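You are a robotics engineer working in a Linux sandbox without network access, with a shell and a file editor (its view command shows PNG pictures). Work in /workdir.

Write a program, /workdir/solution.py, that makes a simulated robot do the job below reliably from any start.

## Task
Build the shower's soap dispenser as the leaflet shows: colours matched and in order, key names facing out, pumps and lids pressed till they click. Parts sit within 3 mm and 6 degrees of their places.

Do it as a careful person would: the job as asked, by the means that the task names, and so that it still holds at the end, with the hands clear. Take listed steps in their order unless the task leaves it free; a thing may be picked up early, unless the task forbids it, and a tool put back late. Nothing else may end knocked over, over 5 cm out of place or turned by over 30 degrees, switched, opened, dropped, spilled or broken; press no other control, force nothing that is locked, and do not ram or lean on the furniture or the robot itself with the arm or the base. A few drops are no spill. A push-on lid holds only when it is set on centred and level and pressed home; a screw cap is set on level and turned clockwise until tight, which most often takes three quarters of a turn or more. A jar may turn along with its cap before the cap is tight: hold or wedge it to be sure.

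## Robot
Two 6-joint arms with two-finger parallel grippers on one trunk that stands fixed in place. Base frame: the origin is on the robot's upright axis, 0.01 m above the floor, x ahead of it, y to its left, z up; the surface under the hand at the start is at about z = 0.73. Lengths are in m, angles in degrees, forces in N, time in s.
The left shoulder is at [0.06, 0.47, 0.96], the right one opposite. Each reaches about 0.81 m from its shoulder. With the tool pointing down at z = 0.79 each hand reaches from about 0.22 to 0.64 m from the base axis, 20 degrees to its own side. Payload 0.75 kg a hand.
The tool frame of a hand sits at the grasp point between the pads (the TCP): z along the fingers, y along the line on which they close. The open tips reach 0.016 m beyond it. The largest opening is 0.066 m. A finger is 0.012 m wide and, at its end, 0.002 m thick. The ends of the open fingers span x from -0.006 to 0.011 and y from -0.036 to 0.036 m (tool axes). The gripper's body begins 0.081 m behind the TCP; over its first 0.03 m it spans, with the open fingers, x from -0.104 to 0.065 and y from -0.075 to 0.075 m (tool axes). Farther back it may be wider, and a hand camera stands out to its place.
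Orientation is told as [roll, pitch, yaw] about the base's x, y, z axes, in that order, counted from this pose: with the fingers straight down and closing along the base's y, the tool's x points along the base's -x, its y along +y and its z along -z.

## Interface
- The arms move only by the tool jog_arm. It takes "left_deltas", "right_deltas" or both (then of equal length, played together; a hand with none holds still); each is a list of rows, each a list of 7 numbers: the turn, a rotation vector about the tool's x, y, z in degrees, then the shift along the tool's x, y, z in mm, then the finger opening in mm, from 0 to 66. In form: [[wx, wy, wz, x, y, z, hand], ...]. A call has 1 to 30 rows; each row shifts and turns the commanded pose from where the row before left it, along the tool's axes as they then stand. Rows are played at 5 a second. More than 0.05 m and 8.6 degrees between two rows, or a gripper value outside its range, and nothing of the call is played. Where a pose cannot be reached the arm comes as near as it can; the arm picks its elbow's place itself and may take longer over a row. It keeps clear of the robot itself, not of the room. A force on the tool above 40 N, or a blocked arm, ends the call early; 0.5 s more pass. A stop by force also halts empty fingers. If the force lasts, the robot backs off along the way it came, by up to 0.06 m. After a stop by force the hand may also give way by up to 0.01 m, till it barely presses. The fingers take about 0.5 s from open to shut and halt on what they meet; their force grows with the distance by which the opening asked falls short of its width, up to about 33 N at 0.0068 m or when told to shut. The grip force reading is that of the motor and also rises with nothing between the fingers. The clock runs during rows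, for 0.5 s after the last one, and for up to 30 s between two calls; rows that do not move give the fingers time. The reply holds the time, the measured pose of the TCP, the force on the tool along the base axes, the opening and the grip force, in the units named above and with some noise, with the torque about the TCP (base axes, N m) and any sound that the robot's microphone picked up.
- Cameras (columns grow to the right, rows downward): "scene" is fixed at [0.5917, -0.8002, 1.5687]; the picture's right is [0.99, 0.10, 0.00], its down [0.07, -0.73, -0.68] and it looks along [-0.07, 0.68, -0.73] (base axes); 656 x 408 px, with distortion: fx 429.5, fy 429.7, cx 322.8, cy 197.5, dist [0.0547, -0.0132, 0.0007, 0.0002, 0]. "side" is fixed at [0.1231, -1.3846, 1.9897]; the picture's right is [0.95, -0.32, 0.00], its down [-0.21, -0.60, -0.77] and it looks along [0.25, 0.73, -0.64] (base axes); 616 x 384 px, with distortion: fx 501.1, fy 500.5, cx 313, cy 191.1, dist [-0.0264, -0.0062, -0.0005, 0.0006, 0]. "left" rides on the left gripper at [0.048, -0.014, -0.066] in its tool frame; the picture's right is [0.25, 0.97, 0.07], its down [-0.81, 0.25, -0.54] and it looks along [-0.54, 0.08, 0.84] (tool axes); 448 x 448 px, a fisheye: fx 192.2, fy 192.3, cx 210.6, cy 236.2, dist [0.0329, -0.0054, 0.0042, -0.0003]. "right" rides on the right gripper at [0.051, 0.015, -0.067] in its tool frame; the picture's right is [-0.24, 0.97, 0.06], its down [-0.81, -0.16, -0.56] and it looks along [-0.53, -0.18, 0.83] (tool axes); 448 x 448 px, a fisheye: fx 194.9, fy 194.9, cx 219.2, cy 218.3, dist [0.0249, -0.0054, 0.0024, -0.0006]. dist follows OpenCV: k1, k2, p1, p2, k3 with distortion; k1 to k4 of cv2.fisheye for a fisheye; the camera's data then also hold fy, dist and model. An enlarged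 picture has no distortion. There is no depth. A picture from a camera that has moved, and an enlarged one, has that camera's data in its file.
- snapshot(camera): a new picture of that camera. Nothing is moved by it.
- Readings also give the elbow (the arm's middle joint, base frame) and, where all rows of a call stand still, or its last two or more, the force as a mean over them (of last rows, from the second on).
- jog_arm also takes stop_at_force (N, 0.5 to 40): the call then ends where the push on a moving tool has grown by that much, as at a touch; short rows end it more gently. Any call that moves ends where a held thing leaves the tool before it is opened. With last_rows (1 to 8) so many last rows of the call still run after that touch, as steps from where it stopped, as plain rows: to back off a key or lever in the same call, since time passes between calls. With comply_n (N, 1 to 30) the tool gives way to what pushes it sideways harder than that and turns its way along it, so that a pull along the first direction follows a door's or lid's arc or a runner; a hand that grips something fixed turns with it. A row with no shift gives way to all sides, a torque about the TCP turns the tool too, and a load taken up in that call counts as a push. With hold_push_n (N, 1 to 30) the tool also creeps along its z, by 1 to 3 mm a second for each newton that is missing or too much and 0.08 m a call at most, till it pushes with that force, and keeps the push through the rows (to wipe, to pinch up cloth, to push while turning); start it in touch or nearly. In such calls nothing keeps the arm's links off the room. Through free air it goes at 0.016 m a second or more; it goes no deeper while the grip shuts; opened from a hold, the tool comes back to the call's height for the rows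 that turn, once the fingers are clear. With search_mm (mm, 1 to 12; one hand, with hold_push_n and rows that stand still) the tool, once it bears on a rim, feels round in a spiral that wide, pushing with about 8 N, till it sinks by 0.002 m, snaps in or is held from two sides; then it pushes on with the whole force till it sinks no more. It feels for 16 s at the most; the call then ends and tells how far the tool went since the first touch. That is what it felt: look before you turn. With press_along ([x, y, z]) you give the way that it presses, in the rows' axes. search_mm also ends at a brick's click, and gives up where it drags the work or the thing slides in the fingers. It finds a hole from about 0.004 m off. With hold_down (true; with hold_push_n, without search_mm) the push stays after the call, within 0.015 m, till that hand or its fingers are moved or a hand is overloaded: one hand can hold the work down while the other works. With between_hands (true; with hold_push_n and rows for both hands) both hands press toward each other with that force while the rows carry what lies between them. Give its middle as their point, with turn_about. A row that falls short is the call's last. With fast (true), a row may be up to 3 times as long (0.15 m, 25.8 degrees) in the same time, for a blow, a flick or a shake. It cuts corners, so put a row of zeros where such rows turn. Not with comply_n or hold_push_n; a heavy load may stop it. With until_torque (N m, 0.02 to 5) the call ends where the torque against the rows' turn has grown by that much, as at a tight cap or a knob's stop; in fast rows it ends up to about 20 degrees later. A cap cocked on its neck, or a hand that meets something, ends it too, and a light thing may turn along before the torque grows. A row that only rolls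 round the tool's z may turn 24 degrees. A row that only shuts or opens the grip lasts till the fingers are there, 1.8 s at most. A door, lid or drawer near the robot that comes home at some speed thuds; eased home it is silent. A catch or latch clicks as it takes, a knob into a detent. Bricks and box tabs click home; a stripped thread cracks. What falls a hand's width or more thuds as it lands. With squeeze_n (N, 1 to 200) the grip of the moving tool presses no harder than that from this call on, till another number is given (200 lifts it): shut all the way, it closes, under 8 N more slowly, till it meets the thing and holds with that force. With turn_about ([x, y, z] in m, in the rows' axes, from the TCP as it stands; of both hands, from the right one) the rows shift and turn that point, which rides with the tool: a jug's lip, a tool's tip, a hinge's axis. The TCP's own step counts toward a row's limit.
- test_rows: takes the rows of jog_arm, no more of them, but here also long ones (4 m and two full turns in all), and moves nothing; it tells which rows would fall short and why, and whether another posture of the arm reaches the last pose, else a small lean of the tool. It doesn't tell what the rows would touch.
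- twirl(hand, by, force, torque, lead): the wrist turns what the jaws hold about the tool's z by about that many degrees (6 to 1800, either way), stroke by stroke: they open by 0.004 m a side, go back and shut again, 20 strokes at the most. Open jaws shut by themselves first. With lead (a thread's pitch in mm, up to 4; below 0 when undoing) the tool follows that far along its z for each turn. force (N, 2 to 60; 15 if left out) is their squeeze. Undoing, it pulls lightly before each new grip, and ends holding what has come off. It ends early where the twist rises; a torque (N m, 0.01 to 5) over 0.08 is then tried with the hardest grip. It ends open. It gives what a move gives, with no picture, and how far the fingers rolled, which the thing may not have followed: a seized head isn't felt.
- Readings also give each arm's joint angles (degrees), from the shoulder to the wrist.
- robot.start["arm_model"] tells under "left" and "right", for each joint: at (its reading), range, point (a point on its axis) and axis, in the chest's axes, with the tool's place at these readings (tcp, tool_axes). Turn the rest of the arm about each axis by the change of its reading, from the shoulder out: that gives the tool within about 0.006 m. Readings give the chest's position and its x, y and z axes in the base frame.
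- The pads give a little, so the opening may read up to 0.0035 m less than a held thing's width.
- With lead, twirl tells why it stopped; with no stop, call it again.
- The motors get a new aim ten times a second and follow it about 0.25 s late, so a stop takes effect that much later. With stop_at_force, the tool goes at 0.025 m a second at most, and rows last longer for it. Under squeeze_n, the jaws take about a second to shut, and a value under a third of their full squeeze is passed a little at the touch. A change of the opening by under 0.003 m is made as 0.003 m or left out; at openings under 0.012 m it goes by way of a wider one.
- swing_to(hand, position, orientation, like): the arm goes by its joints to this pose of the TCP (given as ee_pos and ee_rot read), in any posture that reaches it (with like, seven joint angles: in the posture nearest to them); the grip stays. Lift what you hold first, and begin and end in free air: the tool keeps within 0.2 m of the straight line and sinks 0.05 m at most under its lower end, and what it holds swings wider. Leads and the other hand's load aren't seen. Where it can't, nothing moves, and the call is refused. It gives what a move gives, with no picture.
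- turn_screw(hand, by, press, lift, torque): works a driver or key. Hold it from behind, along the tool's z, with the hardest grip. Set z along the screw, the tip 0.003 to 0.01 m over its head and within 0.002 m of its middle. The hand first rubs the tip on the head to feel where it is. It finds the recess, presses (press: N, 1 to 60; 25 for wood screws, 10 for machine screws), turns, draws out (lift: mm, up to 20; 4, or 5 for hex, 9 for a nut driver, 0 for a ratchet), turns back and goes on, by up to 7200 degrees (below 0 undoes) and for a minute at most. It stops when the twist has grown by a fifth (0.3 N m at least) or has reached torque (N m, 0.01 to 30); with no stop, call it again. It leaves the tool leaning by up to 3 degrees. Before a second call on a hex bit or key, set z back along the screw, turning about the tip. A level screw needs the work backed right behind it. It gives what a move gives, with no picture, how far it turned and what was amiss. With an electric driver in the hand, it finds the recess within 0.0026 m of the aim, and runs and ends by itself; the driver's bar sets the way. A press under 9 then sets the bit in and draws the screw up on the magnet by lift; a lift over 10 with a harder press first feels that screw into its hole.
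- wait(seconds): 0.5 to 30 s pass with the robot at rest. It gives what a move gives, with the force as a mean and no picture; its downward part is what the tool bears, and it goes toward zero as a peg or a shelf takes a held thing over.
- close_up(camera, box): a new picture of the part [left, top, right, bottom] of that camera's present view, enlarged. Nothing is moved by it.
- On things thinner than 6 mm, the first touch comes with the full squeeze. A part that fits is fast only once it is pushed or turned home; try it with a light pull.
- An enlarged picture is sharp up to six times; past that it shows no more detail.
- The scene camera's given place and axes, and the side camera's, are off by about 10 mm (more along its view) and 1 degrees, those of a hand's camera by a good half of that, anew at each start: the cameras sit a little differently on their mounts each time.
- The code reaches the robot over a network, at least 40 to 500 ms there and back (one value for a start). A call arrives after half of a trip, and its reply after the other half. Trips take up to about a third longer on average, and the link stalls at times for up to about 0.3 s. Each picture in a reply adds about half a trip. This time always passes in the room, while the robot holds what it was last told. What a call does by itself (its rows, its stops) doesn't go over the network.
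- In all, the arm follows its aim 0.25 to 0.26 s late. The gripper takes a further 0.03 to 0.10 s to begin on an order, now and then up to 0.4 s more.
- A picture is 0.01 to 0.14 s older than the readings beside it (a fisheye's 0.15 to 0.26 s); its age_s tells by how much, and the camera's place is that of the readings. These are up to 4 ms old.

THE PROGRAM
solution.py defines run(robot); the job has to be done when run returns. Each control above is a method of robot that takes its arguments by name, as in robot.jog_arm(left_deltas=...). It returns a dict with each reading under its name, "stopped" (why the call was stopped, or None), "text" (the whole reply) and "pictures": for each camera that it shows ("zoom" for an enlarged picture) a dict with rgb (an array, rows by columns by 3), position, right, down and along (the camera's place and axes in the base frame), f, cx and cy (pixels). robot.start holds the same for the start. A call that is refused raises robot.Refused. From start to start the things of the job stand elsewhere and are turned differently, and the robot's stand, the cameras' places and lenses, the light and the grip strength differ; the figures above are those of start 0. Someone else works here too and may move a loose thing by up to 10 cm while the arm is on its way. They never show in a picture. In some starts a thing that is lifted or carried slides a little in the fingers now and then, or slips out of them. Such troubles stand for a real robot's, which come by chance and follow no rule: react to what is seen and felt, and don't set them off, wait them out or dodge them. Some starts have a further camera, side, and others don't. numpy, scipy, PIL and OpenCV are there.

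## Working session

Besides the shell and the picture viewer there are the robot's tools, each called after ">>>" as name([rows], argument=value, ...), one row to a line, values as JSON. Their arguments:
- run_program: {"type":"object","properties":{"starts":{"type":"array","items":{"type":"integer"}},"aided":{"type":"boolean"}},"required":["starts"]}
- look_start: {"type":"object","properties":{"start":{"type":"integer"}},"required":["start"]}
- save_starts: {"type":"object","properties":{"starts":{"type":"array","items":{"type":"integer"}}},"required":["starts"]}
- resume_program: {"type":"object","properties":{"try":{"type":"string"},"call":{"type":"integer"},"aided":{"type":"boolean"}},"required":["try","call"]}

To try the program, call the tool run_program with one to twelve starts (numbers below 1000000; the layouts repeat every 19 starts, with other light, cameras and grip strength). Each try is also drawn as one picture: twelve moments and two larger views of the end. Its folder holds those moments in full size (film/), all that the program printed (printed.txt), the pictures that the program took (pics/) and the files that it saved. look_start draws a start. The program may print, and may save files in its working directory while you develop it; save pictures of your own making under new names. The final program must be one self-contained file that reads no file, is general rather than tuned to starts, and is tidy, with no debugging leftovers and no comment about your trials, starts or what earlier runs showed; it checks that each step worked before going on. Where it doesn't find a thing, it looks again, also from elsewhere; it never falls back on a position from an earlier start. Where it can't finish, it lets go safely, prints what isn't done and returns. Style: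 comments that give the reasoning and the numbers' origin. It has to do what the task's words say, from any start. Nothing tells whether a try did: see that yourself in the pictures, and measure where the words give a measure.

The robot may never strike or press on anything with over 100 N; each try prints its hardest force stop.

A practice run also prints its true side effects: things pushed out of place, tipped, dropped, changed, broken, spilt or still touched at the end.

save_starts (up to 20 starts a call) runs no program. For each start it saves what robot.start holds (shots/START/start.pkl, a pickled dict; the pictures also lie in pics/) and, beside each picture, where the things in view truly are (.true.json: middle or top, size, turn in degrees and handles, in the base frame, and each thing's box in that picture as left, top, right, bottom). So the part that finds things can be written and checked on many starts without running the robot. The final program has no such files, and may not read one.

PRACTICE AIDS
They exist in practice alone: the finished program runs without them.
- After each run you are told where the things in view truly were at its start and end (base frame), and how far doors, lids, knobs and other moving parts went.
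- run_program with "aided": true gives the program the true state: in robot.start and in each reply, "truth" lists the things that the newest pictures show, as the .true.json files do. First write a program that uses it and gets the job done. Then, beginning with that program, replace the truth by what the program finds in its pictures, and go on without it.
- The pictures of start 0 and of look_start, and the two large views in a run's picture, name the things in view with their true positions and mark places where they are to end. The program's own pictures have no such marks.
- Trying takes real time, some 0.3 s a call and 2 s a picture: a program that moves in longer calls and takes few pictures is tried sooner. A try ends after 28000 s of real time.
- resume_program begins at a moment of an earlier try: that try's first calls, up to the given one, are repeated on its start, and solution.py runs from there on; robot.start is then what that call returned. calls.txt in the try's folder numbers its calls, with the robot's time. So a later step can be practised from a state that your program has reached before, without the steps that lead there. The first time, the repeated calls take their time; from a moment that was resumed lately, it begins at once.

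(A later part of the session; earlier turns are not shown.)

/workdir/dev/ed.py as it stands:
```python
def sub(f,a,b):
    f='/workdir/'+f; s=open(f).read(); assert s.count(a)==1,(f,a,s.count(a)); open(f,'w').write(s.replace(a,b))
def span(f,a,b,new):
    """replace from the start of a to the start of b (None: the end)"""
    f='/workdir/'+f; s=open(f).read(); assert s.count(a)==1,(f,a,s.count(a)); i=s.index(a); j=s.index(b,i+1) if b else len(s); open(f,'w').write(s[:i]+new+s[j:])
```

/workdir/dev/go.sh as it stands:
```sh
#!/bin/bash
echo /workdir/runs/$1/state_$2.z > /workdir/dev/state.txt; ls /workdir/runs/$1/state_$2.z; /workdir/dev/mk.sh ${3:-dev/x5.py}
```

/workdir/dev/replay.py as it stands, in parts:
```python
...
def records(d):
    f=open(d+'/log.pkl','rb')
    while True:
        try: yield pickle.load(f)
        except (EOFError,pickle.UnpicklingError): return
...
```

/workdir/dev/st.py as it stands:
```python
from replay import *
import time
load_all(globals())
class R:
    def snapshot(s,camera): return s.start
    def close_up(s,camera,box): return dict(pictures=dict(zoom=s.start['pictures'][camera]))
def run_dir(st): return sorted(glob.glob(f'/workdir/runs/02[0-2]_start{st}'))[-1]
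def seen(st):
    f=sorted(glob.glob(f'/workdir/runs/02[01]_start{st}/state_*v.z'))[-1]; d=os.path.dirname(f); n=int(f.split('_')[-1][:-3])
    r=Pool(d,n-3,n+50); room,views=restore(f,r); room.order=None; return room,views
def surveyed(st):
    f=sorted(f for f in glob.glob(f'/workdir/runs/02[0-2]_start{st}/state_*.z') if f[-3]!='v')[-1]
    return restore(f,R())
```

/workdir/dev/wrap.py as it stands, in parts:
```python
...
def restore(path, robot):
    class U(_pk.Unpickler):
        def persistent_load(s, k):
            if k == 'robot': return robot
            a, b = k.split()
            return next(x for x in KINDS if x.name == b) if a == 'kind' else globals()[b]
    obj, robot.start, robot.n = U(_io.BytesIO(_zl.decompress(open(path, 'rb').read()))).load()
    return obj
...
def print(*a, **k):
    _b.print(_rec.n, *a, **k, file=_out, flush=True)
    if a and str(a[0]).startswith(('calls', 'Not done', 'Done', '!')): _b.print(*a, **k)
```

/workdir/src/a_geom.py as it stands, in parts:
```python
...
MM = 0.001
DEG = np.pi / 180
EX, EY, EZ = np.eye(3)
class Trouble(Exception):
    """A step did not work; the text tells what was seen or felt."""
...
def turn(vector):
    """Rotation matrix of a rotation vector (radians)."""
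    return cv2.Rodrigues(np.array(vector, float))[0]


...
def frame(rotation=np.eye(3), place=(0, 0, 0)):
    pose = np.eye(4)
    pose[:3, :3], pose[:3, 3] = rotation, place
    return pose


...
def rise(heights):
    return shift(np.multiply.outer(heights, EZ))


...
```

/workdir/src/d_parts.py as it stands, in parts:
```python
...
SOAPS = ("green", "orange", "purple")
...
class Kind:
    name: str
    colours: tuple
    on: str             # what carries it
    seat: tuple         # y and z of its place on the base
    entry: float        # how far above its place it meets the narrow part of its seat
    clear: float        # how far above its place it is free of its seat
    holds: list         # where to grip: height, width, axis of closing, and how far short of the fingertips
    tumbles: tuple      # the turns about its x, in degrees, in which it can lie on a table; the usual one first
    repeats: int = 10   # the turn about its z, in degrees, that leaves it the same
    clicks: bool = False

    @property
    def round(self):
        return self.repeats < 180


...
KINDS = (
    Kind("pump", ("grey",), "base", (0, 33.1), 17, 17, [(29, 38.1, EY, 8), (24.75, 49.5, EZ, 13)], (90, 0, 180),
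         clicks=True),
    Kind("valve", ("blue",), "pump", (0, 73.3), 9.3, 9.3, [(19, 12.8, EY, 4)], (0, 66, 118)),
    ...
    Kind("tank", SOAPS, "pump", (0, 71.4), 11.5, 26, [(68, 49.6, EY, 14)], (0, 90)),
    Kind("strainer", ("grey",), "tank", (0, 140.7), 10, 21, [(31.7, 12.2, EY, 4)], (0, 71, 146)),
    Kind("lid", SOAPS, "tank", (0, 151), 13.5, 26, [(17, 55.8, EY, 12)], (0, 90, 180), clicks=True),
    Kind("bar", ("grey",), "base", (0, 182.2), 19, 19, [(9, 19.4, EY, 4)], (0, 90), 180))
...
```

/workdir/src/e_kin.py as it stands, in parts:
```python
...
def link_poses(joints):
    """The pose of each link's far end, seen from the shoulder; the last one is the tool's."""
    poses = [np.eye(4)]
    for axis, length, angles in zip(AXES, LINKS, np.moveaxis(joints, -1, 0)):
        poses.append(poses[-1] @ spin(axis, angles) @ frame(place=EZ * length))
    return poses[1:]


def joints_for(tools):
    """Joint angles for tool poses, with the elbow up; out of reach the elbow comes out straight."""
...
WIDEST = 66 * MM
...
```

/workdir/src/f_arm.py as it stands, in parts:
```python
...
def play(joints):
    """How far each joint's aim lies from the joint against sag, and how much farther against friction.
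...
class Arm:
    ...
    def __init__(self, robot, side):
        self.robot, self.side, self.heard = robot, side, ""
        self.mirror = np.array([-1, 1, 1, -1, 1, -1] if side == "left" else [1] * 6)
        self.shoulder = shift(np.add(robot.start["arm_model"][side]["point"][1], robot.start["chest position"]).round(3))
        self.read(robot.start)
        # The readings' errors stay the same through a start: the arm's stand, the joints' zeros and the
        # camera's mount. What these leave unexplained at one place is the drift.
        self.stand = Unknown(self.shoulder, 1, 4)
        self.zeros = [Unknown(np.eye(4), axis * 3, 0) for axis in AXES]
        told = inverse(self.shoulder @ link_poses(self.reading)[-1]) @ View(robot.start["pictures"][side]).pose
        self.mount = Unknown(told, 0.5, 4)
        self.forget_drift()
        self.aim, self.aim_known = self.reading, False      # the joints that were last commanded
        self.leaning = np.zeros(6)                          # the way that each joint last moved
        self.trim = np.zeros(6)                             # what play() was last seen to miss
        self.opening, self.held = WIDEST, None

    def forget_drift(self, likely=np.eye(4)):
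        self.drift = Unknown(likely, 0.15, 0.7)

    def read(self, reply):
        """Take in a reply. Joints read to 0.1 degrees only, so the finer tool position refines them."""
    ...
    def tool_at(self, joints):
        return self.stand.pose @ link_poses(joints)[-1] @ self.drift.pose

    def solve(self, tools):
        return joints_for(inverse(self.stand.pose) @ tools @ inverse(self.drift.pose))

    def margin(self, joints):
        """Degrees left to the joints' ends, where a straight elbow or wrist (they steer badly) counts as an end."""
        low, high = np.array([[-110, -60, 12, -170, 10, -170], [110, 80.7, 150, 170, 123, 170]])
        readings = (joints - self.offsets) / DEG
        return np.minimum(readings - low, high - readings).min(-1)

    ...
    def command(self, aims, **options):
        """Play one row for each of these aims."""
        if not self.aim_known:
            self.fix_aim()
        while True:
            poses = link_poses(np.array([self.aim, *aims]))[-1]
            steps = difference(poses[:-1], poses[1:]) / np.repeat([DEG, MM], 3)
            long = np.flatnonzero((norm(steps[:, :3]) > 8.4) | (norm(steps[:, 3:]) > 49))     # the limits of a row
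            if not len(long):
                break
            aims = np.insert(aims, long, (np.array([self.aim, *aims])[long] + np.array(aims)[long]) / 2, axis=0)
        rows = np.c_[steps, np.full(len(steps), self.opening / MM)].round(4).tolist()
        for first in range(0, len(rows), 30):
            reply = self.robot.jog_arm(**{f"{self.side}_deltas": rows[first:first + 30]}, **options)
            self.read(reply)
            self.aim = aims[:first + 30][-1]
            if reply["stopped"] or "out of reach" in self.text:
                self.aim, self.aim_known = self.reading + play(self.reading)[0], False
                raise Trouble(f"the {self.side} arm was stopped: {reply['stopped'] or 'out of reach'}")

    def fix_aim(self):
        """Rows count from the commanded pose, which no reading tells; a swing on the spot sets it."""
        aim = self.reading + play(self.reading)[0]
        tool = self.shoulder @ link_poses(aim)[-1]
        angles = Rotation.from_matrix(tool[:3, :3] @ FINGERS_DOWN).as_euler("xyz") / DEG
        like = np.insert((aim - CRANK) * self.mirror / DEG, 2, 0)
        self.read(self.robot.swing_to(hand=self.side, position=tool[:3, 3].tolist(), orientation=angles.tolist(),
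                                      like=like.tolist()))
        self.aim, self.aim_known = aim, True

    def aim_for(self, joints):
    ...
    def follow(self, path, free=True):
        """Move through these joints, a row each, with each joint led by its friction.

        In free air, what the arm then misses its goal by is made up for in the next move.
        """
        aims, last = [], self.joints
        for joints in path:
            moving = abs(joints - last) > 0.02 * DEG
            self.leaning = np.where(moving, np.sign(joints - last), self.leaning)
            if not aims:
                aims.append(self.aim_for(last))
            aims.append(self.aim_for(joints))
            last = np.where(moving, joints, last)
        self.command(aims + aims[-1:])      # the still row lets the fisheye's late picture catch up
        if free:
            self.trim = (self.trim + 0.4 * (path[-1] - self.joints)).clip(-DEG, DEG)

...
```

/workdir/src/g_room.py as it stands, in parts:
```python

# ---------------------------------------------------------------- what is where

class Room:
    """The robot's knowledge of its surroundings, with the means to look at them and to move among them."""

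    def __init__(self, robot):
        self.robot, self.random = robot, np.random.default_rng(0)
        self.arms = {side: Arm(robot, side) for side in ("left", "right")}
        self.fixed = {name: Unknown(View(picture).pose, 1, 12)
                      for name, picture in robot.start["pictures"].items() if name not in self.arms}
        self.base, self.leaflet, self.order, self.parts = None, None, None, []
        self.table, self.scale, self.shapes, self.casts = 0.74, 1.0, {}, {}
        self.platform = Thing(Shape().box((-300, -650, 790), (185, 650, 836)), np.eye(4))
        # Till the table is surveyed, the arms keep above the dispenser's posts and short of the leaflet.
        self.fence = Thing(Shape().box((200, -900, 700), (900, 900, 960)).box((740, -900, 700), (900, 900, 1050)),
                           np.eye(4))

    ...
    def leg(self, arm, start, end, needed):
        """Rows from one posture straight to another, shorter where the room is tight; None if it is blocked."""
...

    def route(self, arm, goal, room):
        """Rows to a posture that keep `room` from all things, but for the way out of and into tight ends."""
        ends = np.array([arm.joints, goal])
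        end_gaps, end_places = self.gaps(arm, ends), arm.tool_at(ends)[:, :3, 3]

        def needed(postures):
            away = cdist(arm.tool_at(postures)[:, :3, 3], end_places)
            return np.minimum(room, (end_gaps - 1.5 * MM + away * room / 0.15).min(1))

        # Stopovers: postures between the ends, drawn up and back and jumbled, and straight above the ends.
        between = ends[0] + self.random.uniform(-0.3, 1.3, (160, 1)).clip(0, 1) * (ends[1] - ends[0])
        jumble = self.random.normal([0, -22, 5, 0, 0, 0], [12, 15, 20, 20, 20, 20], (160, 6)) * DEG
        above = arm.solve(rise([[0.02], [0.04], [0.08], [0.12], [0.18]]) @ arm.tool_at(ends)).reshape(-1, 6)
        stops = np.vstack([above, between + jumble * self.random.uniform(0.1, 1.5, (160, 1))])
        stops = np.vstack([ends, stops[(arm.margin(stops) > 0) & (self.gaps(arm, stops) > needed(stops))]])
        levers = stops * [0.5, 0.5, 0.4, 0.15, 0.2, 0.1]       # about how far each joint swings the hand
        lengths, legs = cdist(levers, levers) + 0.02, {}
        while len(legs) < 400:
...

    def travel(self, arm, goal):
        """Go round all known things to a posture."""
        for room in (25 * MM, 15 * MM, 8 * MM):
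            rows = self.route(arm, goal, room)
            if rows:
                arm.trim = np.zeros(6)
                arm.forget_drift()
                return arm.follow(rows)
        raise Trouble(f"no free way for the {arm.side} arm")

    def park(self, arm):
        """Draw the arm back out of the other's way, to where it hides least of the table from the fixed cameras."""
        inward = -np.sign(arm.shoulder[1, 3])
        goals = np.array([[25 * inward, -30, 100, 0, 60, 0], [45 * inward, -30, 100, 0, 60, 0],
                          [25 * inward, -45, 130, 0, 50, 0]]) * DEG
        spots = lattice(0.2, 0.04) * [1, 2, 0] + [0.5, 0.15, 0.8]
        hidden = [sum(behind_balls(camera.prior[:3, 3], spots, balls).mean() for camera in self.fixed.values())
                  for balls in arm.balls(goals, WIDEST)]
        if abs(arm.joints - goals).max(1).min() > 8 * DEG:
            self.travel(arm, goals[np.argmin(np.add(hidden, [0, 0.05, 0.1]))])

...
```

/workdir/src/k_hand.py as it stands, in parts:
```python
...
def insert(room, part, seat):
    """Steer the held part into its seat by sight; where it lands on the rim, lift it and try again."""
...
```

```bash
cd /workdir && cat > dev/t40.py <<'E'
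# t40.py run first last [side]: commanded joints against read ones in a resumed run
from st import *
d=sys.argv[1]; a,b=map(int,sys.argv[2:4])
f=min(glob.glob(f'/workdir/runs/{d}/state_*.z'),key=lambda f:int(f.split('_')[-1][:-2])); r=R(); room=restore(f,r); n0=r.n
cmd={s:link_poses(x.aim)[-1] for s,x in room.arms.items()}
for i,(n,k,rep) in enumerate(records('runs/'+d)):
    if n!='jog_arm' or isinstance(rep,str): continue
    s='left' if 'left_deltas' in k else 'right'; arm=room.arms[s]
    for row in k[s+'_deltas']: cmd[s]=cmd[s]@frame(turn(np.array(row[:3])*DEG),np.array(row[3:6])*MM)
    if a<=i+n0<=b:
        last=arm.reading; arm.read(rep); aim=joints_for(cmd[s])
        print(i+n0,s[0],len(k[s+'_deltas']),'q',(arm.reading/DEG).round(1),'aim-q',((aim-arm.reading-play(arm.reading)[0])/DEG).round(2),arm.force)
E
cd dev && cd .. && python3 dev/t40.py 024_start5 760 782; python3 dev/t40.py 024_start5 548 563;  python3 dev/t40.py 024_start5 639 647
```

```text
760 r 5 q [ 49.2  60.6  26.2   2.2  75.1 -22.6] aim-q [ 0.42 -1.38  2.26 -0.13 -1.22 -0.6 ] [7.9 9.2 1.3]
761 r 3 q [ 49.4  60.6  26.7   2.1  74.8 -22.6] aim-q [ 0.31 -1.67  2.6   0.24 -1.55 -0.46] [8.7 9.9 0.9]
764 r 5 q [ 49.4  60.4  30.    2.4  71.4 -23.2] aim-q [-0.27 -1.62  2.01  0.17 -1.08 -0.26] [ 9.3 11.2  0.5]
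765 r 3 q [ 49.3  60.2  30.5   2.4  70.8 -23.3] aim-q [-0.23 -1.77  2.16  0.17 -1.05 -0.36] [ 9.  11.2  1.3]
766 r 3 q [ 49.3  59.7  31.2   2.4  70.3 -23.3] aim-q [-0.23 -1.51  1.58  0.18 -0.6   0.17] [ 9.2 11.1  0. ]
767 r 3 q [ 49.3  60.1  31.    2.5  71.4 -23.3] aim-q [-0.21 -0.12  1.8   0.12 -1.23  0.22] [-2.9 -3.1  0.1]
768 r 3 q [ 49.2  60.9  28.4   2.2  72.5 -23.3] aim-q [-0.17 -0.3   1.87  0.03 -1.27  0.25] [-2.1 -3.1  0.8]
769 r 3 q [ 49.4  59.8  30.5   2.5  70.8 -23.3] aim-q [ 0.32 -1.73  2.01  0.03 -0.95  0.26] [ 9.7 10.1  1.4]
770 r 3 q [ 49.2  59.8  30.5   2.5  71.  -23.3] aim-q [-0.14 -1.79  2.3  -0.24 -1.32  0.28] [ 5.6  8.2 -0.7]
771 r 7 q [ 49.2  60.1  31.    2.2  70.3 -23.2] aim-q [ 0.43  0.06  1.72 -0.   -0.8   0.3 ] [-1.5 -1.2  0. ]
772 r 6 q [ 49.3  60.2  31.1   2.4  70.  -23.1] aim-q [ 0.32  0.04  2.23  0.19 -1.09  0.1 ] [-1.9 -3.7  5.3]
773 r 4 q [ 49.4  60.5  29.7   2.6  71.7 -23. ] aim-q [-0.23 -0.31  1.04 -0.08 -0.8   0.22] [-7.1 -6.7 -2.7]
774 r 3 q [ 49.3  59.7  30.8   2.7  70.5 -23.1] aim-q [-0.29 -1.64  1.86  0.12 -0.82 -0.29] [ 9.4 11.2  1. ]
775 r 3 q [ 49.3  59.7  31.3   2.3  70.4 -23.1] aim-q [-0.25  0.1   1.5  -0.01 -0.38 -0.3 ] [1.5 2.2 1.8]
776 r 3 q [ 49.3  60.1  30.7   2.4  71.6 -23.1] aim-q [-0.19 -0.25  2.05  0.19 -1.49 -0.24] [-6.8 -7.  -1.4]
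777 r 3 q [ 49.3  60.9  28.1   2.2  72.9 -23.1] aim-q [ 0.37 -0.37  2.05  0.03 -1.61  0.27] [ -7.8 -10.9  -2. ]
778 r 3 q [ 49.4  60.   30.2   2.2  71.  -23.1] aim-q [ 0.28 -1.83  2.22  0.31 -1.1  -0.28] [ 9.6 10.7  1.7]
779 r 3 q [ 49.2  59.9  30.3   2.8  70.9 -23.3] aim-q [-0.14 -1.92  2.41 -0.14 -1.26 -0.1 ] [ 9.5 11.1  1. ]
780 r 8 q [ 49.3  60.   31.2   2.2  70.1 -23.3] aim-q [ 0.34  0.12  1.64  0.   -0.69  0.35] [1.9 1.8 2.4]
781 r 6 q [ 49.3  60.3  31.2   2.4  70.4 -23.3] aim-q [ 0.33 -0.12  2.11  0.17 -1.45  0.24] [-4.5 -7.5  0.7]
782 r 4 q [ 49.2  60.4  30.8   2.6  70.3 -23.3] aim-q [-0.11 -0.27  2.45 -0.04 -1.35  0.26] [1.8 2.2 2.1]
548 l 4 q [-56.4  70.3  25.8   3.4  34.4  -1. ] aim-q [ 0.28  1.9  -2.44 -0.25  0.35  0.18] [-9.2 13.1 -0.8]
549 l 3 q [-56.5  70.8  24.8   2.5  35.4  -0.4] aim-q [-0.25  1.89 -2.44  0.61  0.46 -0.32] [-7.4 13.4 -1. ]
550 l 3 q [-56.5  70.8  24.9   3.3  34.8  -0.7] aim-q [ 0.33  0.06 -2.54  0.22  0.53 -0.49] [ 0.1 -0.9 -4.3]
551 l 3 q [-56.5  70.7  24.8   3.2  35.3  -0.8] aim-q [ 0.3   0.14 -2.41  0.08  0.45 -0.52] [-1.7  1.5 -4.3]
552 l 3 q [-56.4  70.7  25.1   3.5  34.9  -1. ] aim-q [ 0.26  1.98 -2.74  0.1   0.46 -0.38] [-7.4 10.4  0. ]
553 l 3 q [-56.4  70.8  25.    3.2  35.2  -1.2] aim-q [-0.3   1.85 -2.64  0.08  0.54 -0.24] [-6.6  9.3 -0.7]
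554 l 3 q [-56.5  70.8  24.5   3.5  35.1  -1.1] aim-q [-0.25  0.05 -2.2   0.06  0.27  0.19] [-1.   2.1 -4.4]
555 l 4 q [-56.6  71.1  26.7   3.9  31.9  -1.8] aim-q [-0.2   1.9  -0.77  0.02  0.15 -0.05] [ 1.2 -1.8  3.4]
556 l 3 q [-56.5  71.5  25.9   3.4  32.6  -1.2] aim-q [ 0.27  1.98 -1.91  0.15  0.52 -0.16] [-7.1 10.7  1.3]
557 l 3 q [-56.4  71.5  26.    3.4  32.3  -1.2] aim-q [ 0.19  1.91 -1.92  0.38  0.47 -0.43] [-4.7  7.3  1.4]
558 l 3 q [-56.5  71.6  25.9   3.7  32.6  -1.4] aim-q [-0.27  1.84 -1.84  0.19  0.58 -0.32] [-4.9  8.  -0.1]
559 l 3 q [-56.6  71.6  26.    3.9  32.5  -1.8] aim-q [-0.22  0.02 -1.93 -0.32  0.34  0.02] [ 2.  -2.1 -3.9]
560 l 3 q [-56.5  71.5  26.2   3.4  32.3  -1.3] aim-q [ 0.25  0.11 -2.14  0.14  0.86 -0.06] [ 4.4 -7.4 -4. ]
561 l 3 q [-56.4  71.6  25.9   3.4  32.9  -1.4] aim-q [ 0.24  1.8  -1.81  0.4   0.39 -0.22] [-7.6  9.9  0. ]
562 l 4 q [-56.5  71.6  27.7   3.7  30.7  -1.3] aim-q [-0.29  0.1  -1.16  0.46  0.25 -0.61] [ 6.1 -8.7 -1.9]
563 l 4 q [-56.6  72.   27.2   4.4  30.2  -2. ] aim-q [-0.19  1.89 -1.13 -0.13 -0.18 -0.08] [ 1.9 -0.4  3.8]
639 r 6 q [ 30.9  71.1  34.    0.2  56.2 -16.2] aim-q [-0.31  0.45  1.47  0.04 -0.66 -0.07] [1.3 1.8 3.1]
640 r 4 q [ 30.9  72.7  34.1   0.1  55.1 -16.3] aim-q [ 0.26  0.18  1.62 -0.18 -1.17 -0.11] [-5.  -2.8  1.5]
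641 r 3 q [ 31.1  72.8  32.7  -0.4  56.1 -16. ] aim-q [ 0.1  -1.53  1.49  0.27 -1.32  0.07] [-1.1 -0.6 -2.6]
642 r 3 q [ 31.   72.7  33.6   0.   54.9 -16.2] aim-q [-0.38 -1.71  2.1   0.14 -1.14 -0.21] [ 7.8  5.5 -3.1]
643 r 3 q [ 30.9  72.1  34.8   0.2  53.7 -16.3] aim-q [-0.34 -1.59  1.71  0.12 -0.79 -0.19] [11.3  7.5 -4.1]
644 r 3 q [ 30.9  72.1  34.8   0.1  54.4 -16.3] aim-q [-0.31 -1.55  1.79 -0.06 -1.09  0.14] [ 4.8  3.8 -3.1]
645 r 3 q [ 30.9  72.5  34.6   0.   54.5 -16.3] aim-q [ 0.27 -0.14  1.81 -0.02 -1.45  0.28] [-6.2 -4.1  0.6]
646 r 3 q [ 30.9  72.6  32.7  -0.2  55.5 -16.2] aim-q [ 0.27 -1.83  1.92  0.06 -1.37  0.26] [-1.3 -1.3 -2.7]
647 r 5 q [ 31.   72.6  32.3  -0.1  55.9 -16.2] aim-q [-0.03 -0.02  0.42 -0.06 -0.38  0.  ] [-5.1 -2.7  1. ]
```

```bash
cd /workdir && cat > /tmp/e.py <<'E'
import sys; sys.path.insert(0,'dev')
from ed import *
sub('src/g_room.py','''                arm.trim = np.zeros(6)
                arm.forget_drift()
''','''                arm.trim, arm.aim_known = np.zeros(6), False    # the sum of many rows strays by millimetres
                arm.forget_drift()
''')
sub('src/f_arm.py','.clip(-DEG, DEG)','.clip(-1.5 * DEG, 1.5 * DEG)')
E
python3 /tmp/e.py; dev/go.sh 024_start5 743
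```

```text
/workdir/runs/024_start5/state_743.z
```

>>> resume_program(try="024_start5", call=743, aided=true)

```text
start 5: the program crashed; ended at 1735 s after 44 calls; force stops 0; side effects: the hand isn't clear of station lid1; picture: runs/025_start5/film.png
truly, at the start (base frame, m): check valve middle [0.653, -0.195, 0.746], turned 71.0 degrees; green push key middle [0.639, 0.208, 0.753], turned -112.0 degrees; green soap tank middle [0.557, 0.016, 0.779], turned -36.0 degrees; filling strainer middle [0.446, 0.178, 0.752], turned -45.0 degrees; check valve middle [0.358, -0.35, 0.746], turned 84.0 degrees; orange push key middle [0.605, -0.476, 0.753], turned 63.0 degrees; orange soap tank middle [0.339, 0.161, 0.779], turned 83.0 degrees; filling strainer middle [0.61, -0.049, 0.752], turned -67.0 degrees; check valve middle [0.516, 0.139, 0.746], turned -59.0 degrees; purple push key middle [0.492, -0.533, 0.753], turned 121.0 degrees; purple soap tank middle [0.497, 0.388, 0.779], turned -78.0 degrees; filling strainer middle [0.614, -0.142, 0.752], turned 172.0 degrees; lock bar middle [0.33, -0.012, 0.741], turned -115.0 degrees; soap pump middle [0.287, 0.293, 0.753], turned -121.0 degrees; green tank lid middle [0.412, -0.49, 0.748], turned 169.0 degrees; soap pump middle [0.435, -0.43, 0.753], turned 170.0 degrees
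truly, at the end (base frame, m): check valve middle [0.462, 0.009, 0.819], turned 87.0 degrees; green push key middle [0.423, 0.005, 0.793], turned -84.0 degrees; green soap tank middle [0.462, 0.009, 0.85], turned -44.0 degrees; filling strainer middle [0.462, 0.009, 0.892], turned -119.0 degrees; check valve middle [0.477, -0.142, 0.819], turned 140.0 degrees; orange push key middle [0.435, -0.07, 0.798], turned -87.0 degrees; orange soap tank middle [0.478, -0.053, 0.853], turned 85.0 degrees; filling strainer middle [0.479, -0.142, 0.892], turned -131.0 degrees; check valve middle [0.47, -0.066, 0.819], turned -32.0 degrees; purple push key middle [0.438, -0.146, 0.793], turned -84.0 degrees; purple soap tank middle [0.477, -0.142, 0.85], turned -30.0 degrees; filling strainer middle [0.615, -0.144, 0.752], turned 173.0 degrees; lock bar middle [0.33, -0.012, 0.741], turned -115.0 degrees; soap pump middle [0.47, -0.066, 0.791], turned 165.0 degrees; green tank lid middle [0.462, 0.009, 0.9], turned -63.0 degrees; soap pump middle [0.477, -0.142, 0.791], turned 166.0 degrees
calls 787 wall 91 in calls 89 cpu 3 clock 1734 MB 148
Traceback (most recent call last):
  File "solution.py", line 1953, in run
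    try: _run(r)
         ~~~~^^^
  File "solution.py", line 1901, in run
    build(room); keep(room,robot); room.park_both()
    ~~~~~^^^^^^
  File "solution.py", line 1897, in build
    bring(room, part, seat)
    ~~~~~^^^^^^^^^^^^^^^^^^
  File "solution.py", line 1878, in bring
    (seat_part if move.goal is seat else set_down)(room, part, move.goal)
    ~~~~~~~~~~~~~~~~~~~~~~~~~~~~~~~~~~~~~~~~~~~~~~^^^^^^^^^^^^^^^^^^^^^^^
  File "solution.py", line 1845, in seat_part
    lose(room, part, "does not show in its seat")
    ~~~~^^^^^^^^^^^^^^^^^^^^^^^^^^^^^^^^^^^^^^^^^
  File "solution.py", line 1637, in lose
    raise Trouble(f"the {part} {words}")
<run_path>.Trouble: the green lid does not show in its seat
```

```bash
cd /workdir && cat runs/025_start5/out.txt | cut -c1-150 | sed 's/drift \[[^]]*\]//; s/  */ /g' | head -30; python3 - <<'E'
import sys; sys.path.insert(0,'dev')
from replay import *
r=next(records('runs/020_start5'))[2]
for t in r['truth']: print({k:v for k,v in t.items() if k not in ('box','boxes')})
E
```

```text
743 plan green lid 3.1 moves 1 right grip 34 [0.5 0.6]
750 green lid found [-0.1 -0. 0. 0.7 0.7 0.8] 0.93
755 grip [ 0.2 -0.1 -0.3] [-0.2 -0.2 -0.6 0.4 0.3 0.5] -1.3
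764 look [-0.4 0. 0. 0.2 0.8 47.1] moved [ 0.2 -0.1 0.9 0.3 0.4 -0.2] [0.86, 0.87] 0.7
767 look [ 0.1 -0.1 -0. -0.8 1.1 29.1] moved [-0.1 -0. -0.1 0.3 0.4 -0.1] [0.85, 0.85] 0.72
774 over [-0.1 -0.1 -0.1 -1.1 0.1 15.2]
775 lower [-0.2 0.3 0.1 0.1 -0. 8.4] [-1. -0.8 0.9]
776 lower [-0.8 -0.2 -0. 0.9 -2.5 2.4] [3.2 4.4 9.9]
777 lower [-0.7 -0.1 -0. 0.3 -1.4 2.2] [1.7 2.3 7.2]
778 press 8 [-2.6 -2.9 12.3] [460.7 12.6 883.7] 
779 press 12 [-1.8 -1.6 15.8] [460.1 12.1 883.8] 
780 press 16 [ 1.2 1. 19. ] [459.7 10.6 882.8] 
781 press 20 [ 3.5 6.1 22.7] [459.7 10.6 882.5] 
782 TEXT heard: snap
782 press 24 [ 4.6 6.9 21.8] [458.7 8.1 873.8] heard: snap
787 look [-3.8 -0.4 0. -2.6 4.2 -4.4] moved [ 4.4 -3.2 0.2 0.4 -1. 3.6] [0.21, 0.47] 0.59
787 seated green lid True [-3.8 -0.4 0. -2.6 4.2 -4.4]
787 calls 787 wall 91 in calls 89 cpu 3 clock 1734 MB 148
{'name': 'check valve', 'centre': [0.653, -0.195, 0.746], 'size': [0.023, 0.023, 0.025], 'yaw': 71.0, 'tilt': 0, 'foot_top_z': [0.734, 0.759]}
{'name': 'green push key', 'centre': [0.639, 0.208, 0.753], 'size': [0.047, 0.019, 0.038], 'yaw': -112.0, 'tilt': 0, 'foot_top_z': [0.734, 0.772]}
{'name': 'green soap tank', 'centre': [0.557, 0.016, 0.779], 'size': [0.049, 0.049, 0.09], 'yaw': -36.0, 'tilt': 0, 'foot_top_z': [0.734, 0.824]}
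{'name': 'filling strainer', 'centre': [0.446, 0.178, 0.752], 'size': [0.048, 0.048, 0.037], 'yaw': -45.0, 'tilt': 0, 'foot_top_z': [0.734, 0.771]}
{'name': 'check valve', 'centre': [0.358, -0.35, 0.746], 'size': [0.023, 0.023, 0.025], 'yaw': 84.0, 'tilt': 0, 'foot_top_z': [0.734, 0.759]}
{'name': 'orange push key', 'centre': [0.605, -0.476, 0.753], 'size': [0.047, 0.019, 0.038], 'yaw': 63.0, 'tilt': 0, 'foot_top_z': [0.734, 0.772]}
{'name': 'orange soap tank', 'centre': [0.339, 0.161, 0.779], 'size': [0.049, 0.049, 0.09], 'yaw': 83.0, 'tilt': 0, 'foot_top_z': [0.734, 0.824]}
{'name': 'filling strainer', 'centre': [0.61, -0.049, 0.752], 'size': [0.048, 0.048, 0.037], 'yaw': -67.0, 'tilt': 0, 'foot_top_z': [0.734, 0.771]}
{'name': 'check valve', 'centre': [0.516, 0.139, 0.746], 'size': [0.023, 0.023, 0.025], 'yaw': -59.0, 'tilt': 0, 'foot_top_z': [0.734, 0.759]}
{'name': 'purple push key', 'centre': [0.492, -0.533, 0.753], 'size': [0.047, 0.019, 0.038], 'yaw': 121.0, 'tilt': 0, 'foot_top_z': [0.734, 0.772]}
{'name': 'purple soap tank', 'centre': [0.497, 0.388, 0.779], 'size': [0.049, 0.049, 0.09], 'yaw': -78.0, 'tilt': 0, 'foot_top_z': [0.734, 0.824]}
{'name': 'filling strainer', 'centre': [0.614, -0.142, 0.752], 'size': [0.048, 0.048, 0.037], 'yaw': 172.0, 'tilt': 0, 'foot_top_z': [0.734, 0.771]}
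{'name': 'lock bar', 'centre': [0.33, -0.012, 0.741], 'size': [0.265, 0.026, 0.013], 'yaw': -115.0, 'tilt': 0, 'foot_top_z': [0.734, 0.747]}
{'name': 'soap pump', 'centre': [0.287, 0.293, 0.753], 'size': [0.038, 0.038, 0.049], 'yaw': -121.0, 'tilt': 90, 'foot_top_z': [0.734, 0.772]}
{'name': 'green tank lid', 'centre': [0.412, -0.49, 0.748], 'size': [0.055, 0.055, 0.029], 'yaw': 169.0, 'tilt': 0, 'foot_top_z': [0.734, 0.763]}
{'name': 'soap pump', 'centre': [0.435, -0.43, 0.753], 'size': [0.038, 0.038, 0.049], 'yaw': 170.0, 'tilt': 90, 'foot_top_z': [0.734, 0.772]}
```

```bash
cd /workdir && cp -r src old/src_0200 && cat > /tmp/e.py <<'E'
import sys; sys.path.insert(0,'dev')
from ed import *
# ---- parts
sub('src/d_parts.py','    clicks: bool = False\n','    press: tuple = ()   # where the fingertips push it till it clicks, given like a hold\n')
sub('src/d_parts.py','''(90, 0, 180),
         clicks=True),''','''(90, 0, 180),
         press=(38, 26.6, EY, -3)),''')
sub('src/d_parts.py','''Kind("lid", SOAPS, "tank", (0, 151), 13.5, 26, [(17, 55.8, EY, 12)], (0, 90, 180), clicks=True),''',
 '''Kind("lid", SOAPS, "tank", (0, 152), 12.5, 25, [(17, 55.8, EY, 12)], (0, 90, 180), press=(28.8, 0, EY, -4)),''')
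sub('src/d_parts.py','''[(31.7, 12.2, EY, 4)], (0, 71, 146)),''','''[(31.7, 12.2, EY, 4), (11, 37.6, EY, 6)], (0, 71, 146)),''')
# ---- room
sub('src/g_room.py','self.base, self.leaflet, self.order, self.parts = None, None, None, []','self.base, self.leaflet, self.order, self.parts, self.lost = None, None, None, [], []')
span('src/g_room.py','    def route(self, arm, goal, room):','        # Stopovers:','''    def route(self, arm, ends, room):
        """Rows between two postures that keep `room` from all things, but for the way out of and into tight ends."""
        end_gaps, end_places = self.gaps(arm, ends), arm.tool_at(ends)[:, :3, 3]
        # The hand does not dip on its way, and a load stays over the table, where it can be found if it slips out.
        least = np.minimum(end_places.min(0) - 0.02, [0.3 if arm.held else -1, -1, self.table + TALLEST])

        def needed(postures):
            places = arm.tool_at(postures)[:, :3, 3]
            gaps = np.minimum(room, (end_gaps - 1.5 * MM + cdist(places, end_places) * room / 0.15).min(1))
            return np.where((places > least).all(1), gaps, np.inf)

        rows = self.leg(arm, *ends, needed)
        if rows is not None:
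            return list(rows)
''')
span('src/g_room.py','    def travel(self, arm, goal):','    def park(self, arm):','''    def raised(self, arm, joints):
        """The posture straight above this one in which the hand, with its load, passes over any loose part."""
        balls = arm.balls(joints, WIDEST, arm.load)
        height = max(0.0, self.table + TALLEST - (balls[:, 2] - balls[:, 3]).min())
        postures = np.vstack([arm.solve(rise(np.linspace(height, 0, 7)[:-1]) @ arm.tool_at(joints)), joints])
        margins, gaps = arm.margin(postures), self.gaps(arm, postures)
        return postures[((margins >= min(margins[-1], 0)) & (gaps >= min(gaps[-1], 0.02))).argmax()]

    def travel(self, arm, goal):
        """Go round all known things to a posture: up, across and down, since loose parts may have been moved."""
        stops, rows = np.array([arm.joints, self.raised(arm, arm.joints), self.raised(arm, goal), goal]), []
        for ends in (stops[:2], stops[1:3], stops[2:]):
            way = next(filter(None, (self.route(arm, ends, room * MM) for room in (25, 15, 8))), None)
            if not way:
                raise Trouble(f"there is no free way for the {arm.side} arm")
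            rows += way
        arm.forget_drift()
        arm.fix_aim()
        arm.follow(rows)

''')
sub('src/g_room.py','''what is where

''','''what is where

TALLEST = 0.11      # a tank standing on the table, with 2 cm to spare


''')
# ---- arm
span('src/f_arm.py','        if not self.aim_known:','        while True:','')
sub('src/f_arm.py','''        self.aim, self.aim_known = self.reading, False      # the joints that were last commanded
        self.leaning = np.zeros(6)                          # the way that each joint last moved
        self.trim = np.zeros(6)                             # what play() was last seen to miss
''','''        self.aim = self.reading         # the joints that were last commanded
        self.leaning = np.zeros(6)      # the way that each joint last moved
        self.trim = np.zeros(6)         # what play() was last seen to miss
''')
sub('src/f_arm.py','''                self.aim, self.aim_known = self.reading + play(self.reading)[0], False
''','''                self.fix_aim()
''')
sub('src/f_arm.py','''        self.aim, self.aim_known = aim, True
''','''        self.aim, self.leaning, self.trim = aim, np.zeros(6), np.zeros(6)
''')
E
python3 /tmp/e.py; grep -n "swing_to" -A3 runs/*/printed.txt | head; grep -h REFUSED runs/*/out.txt | cut -d' ' -f2- | sort | uniq -c;  grep -h "TEXT" runs/*/out.txt | cut -d' ' -f2- | cut -c1-200| sort | uniq -c | sort -rn | head
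```

```text
      1 REFUSED jog_arm row 1 steps farther than a row can; nothing moved
      1 REFUSED jog_arm row 9 steps farther than a row can; nothing moved
      5 TEXT heard: snap
```

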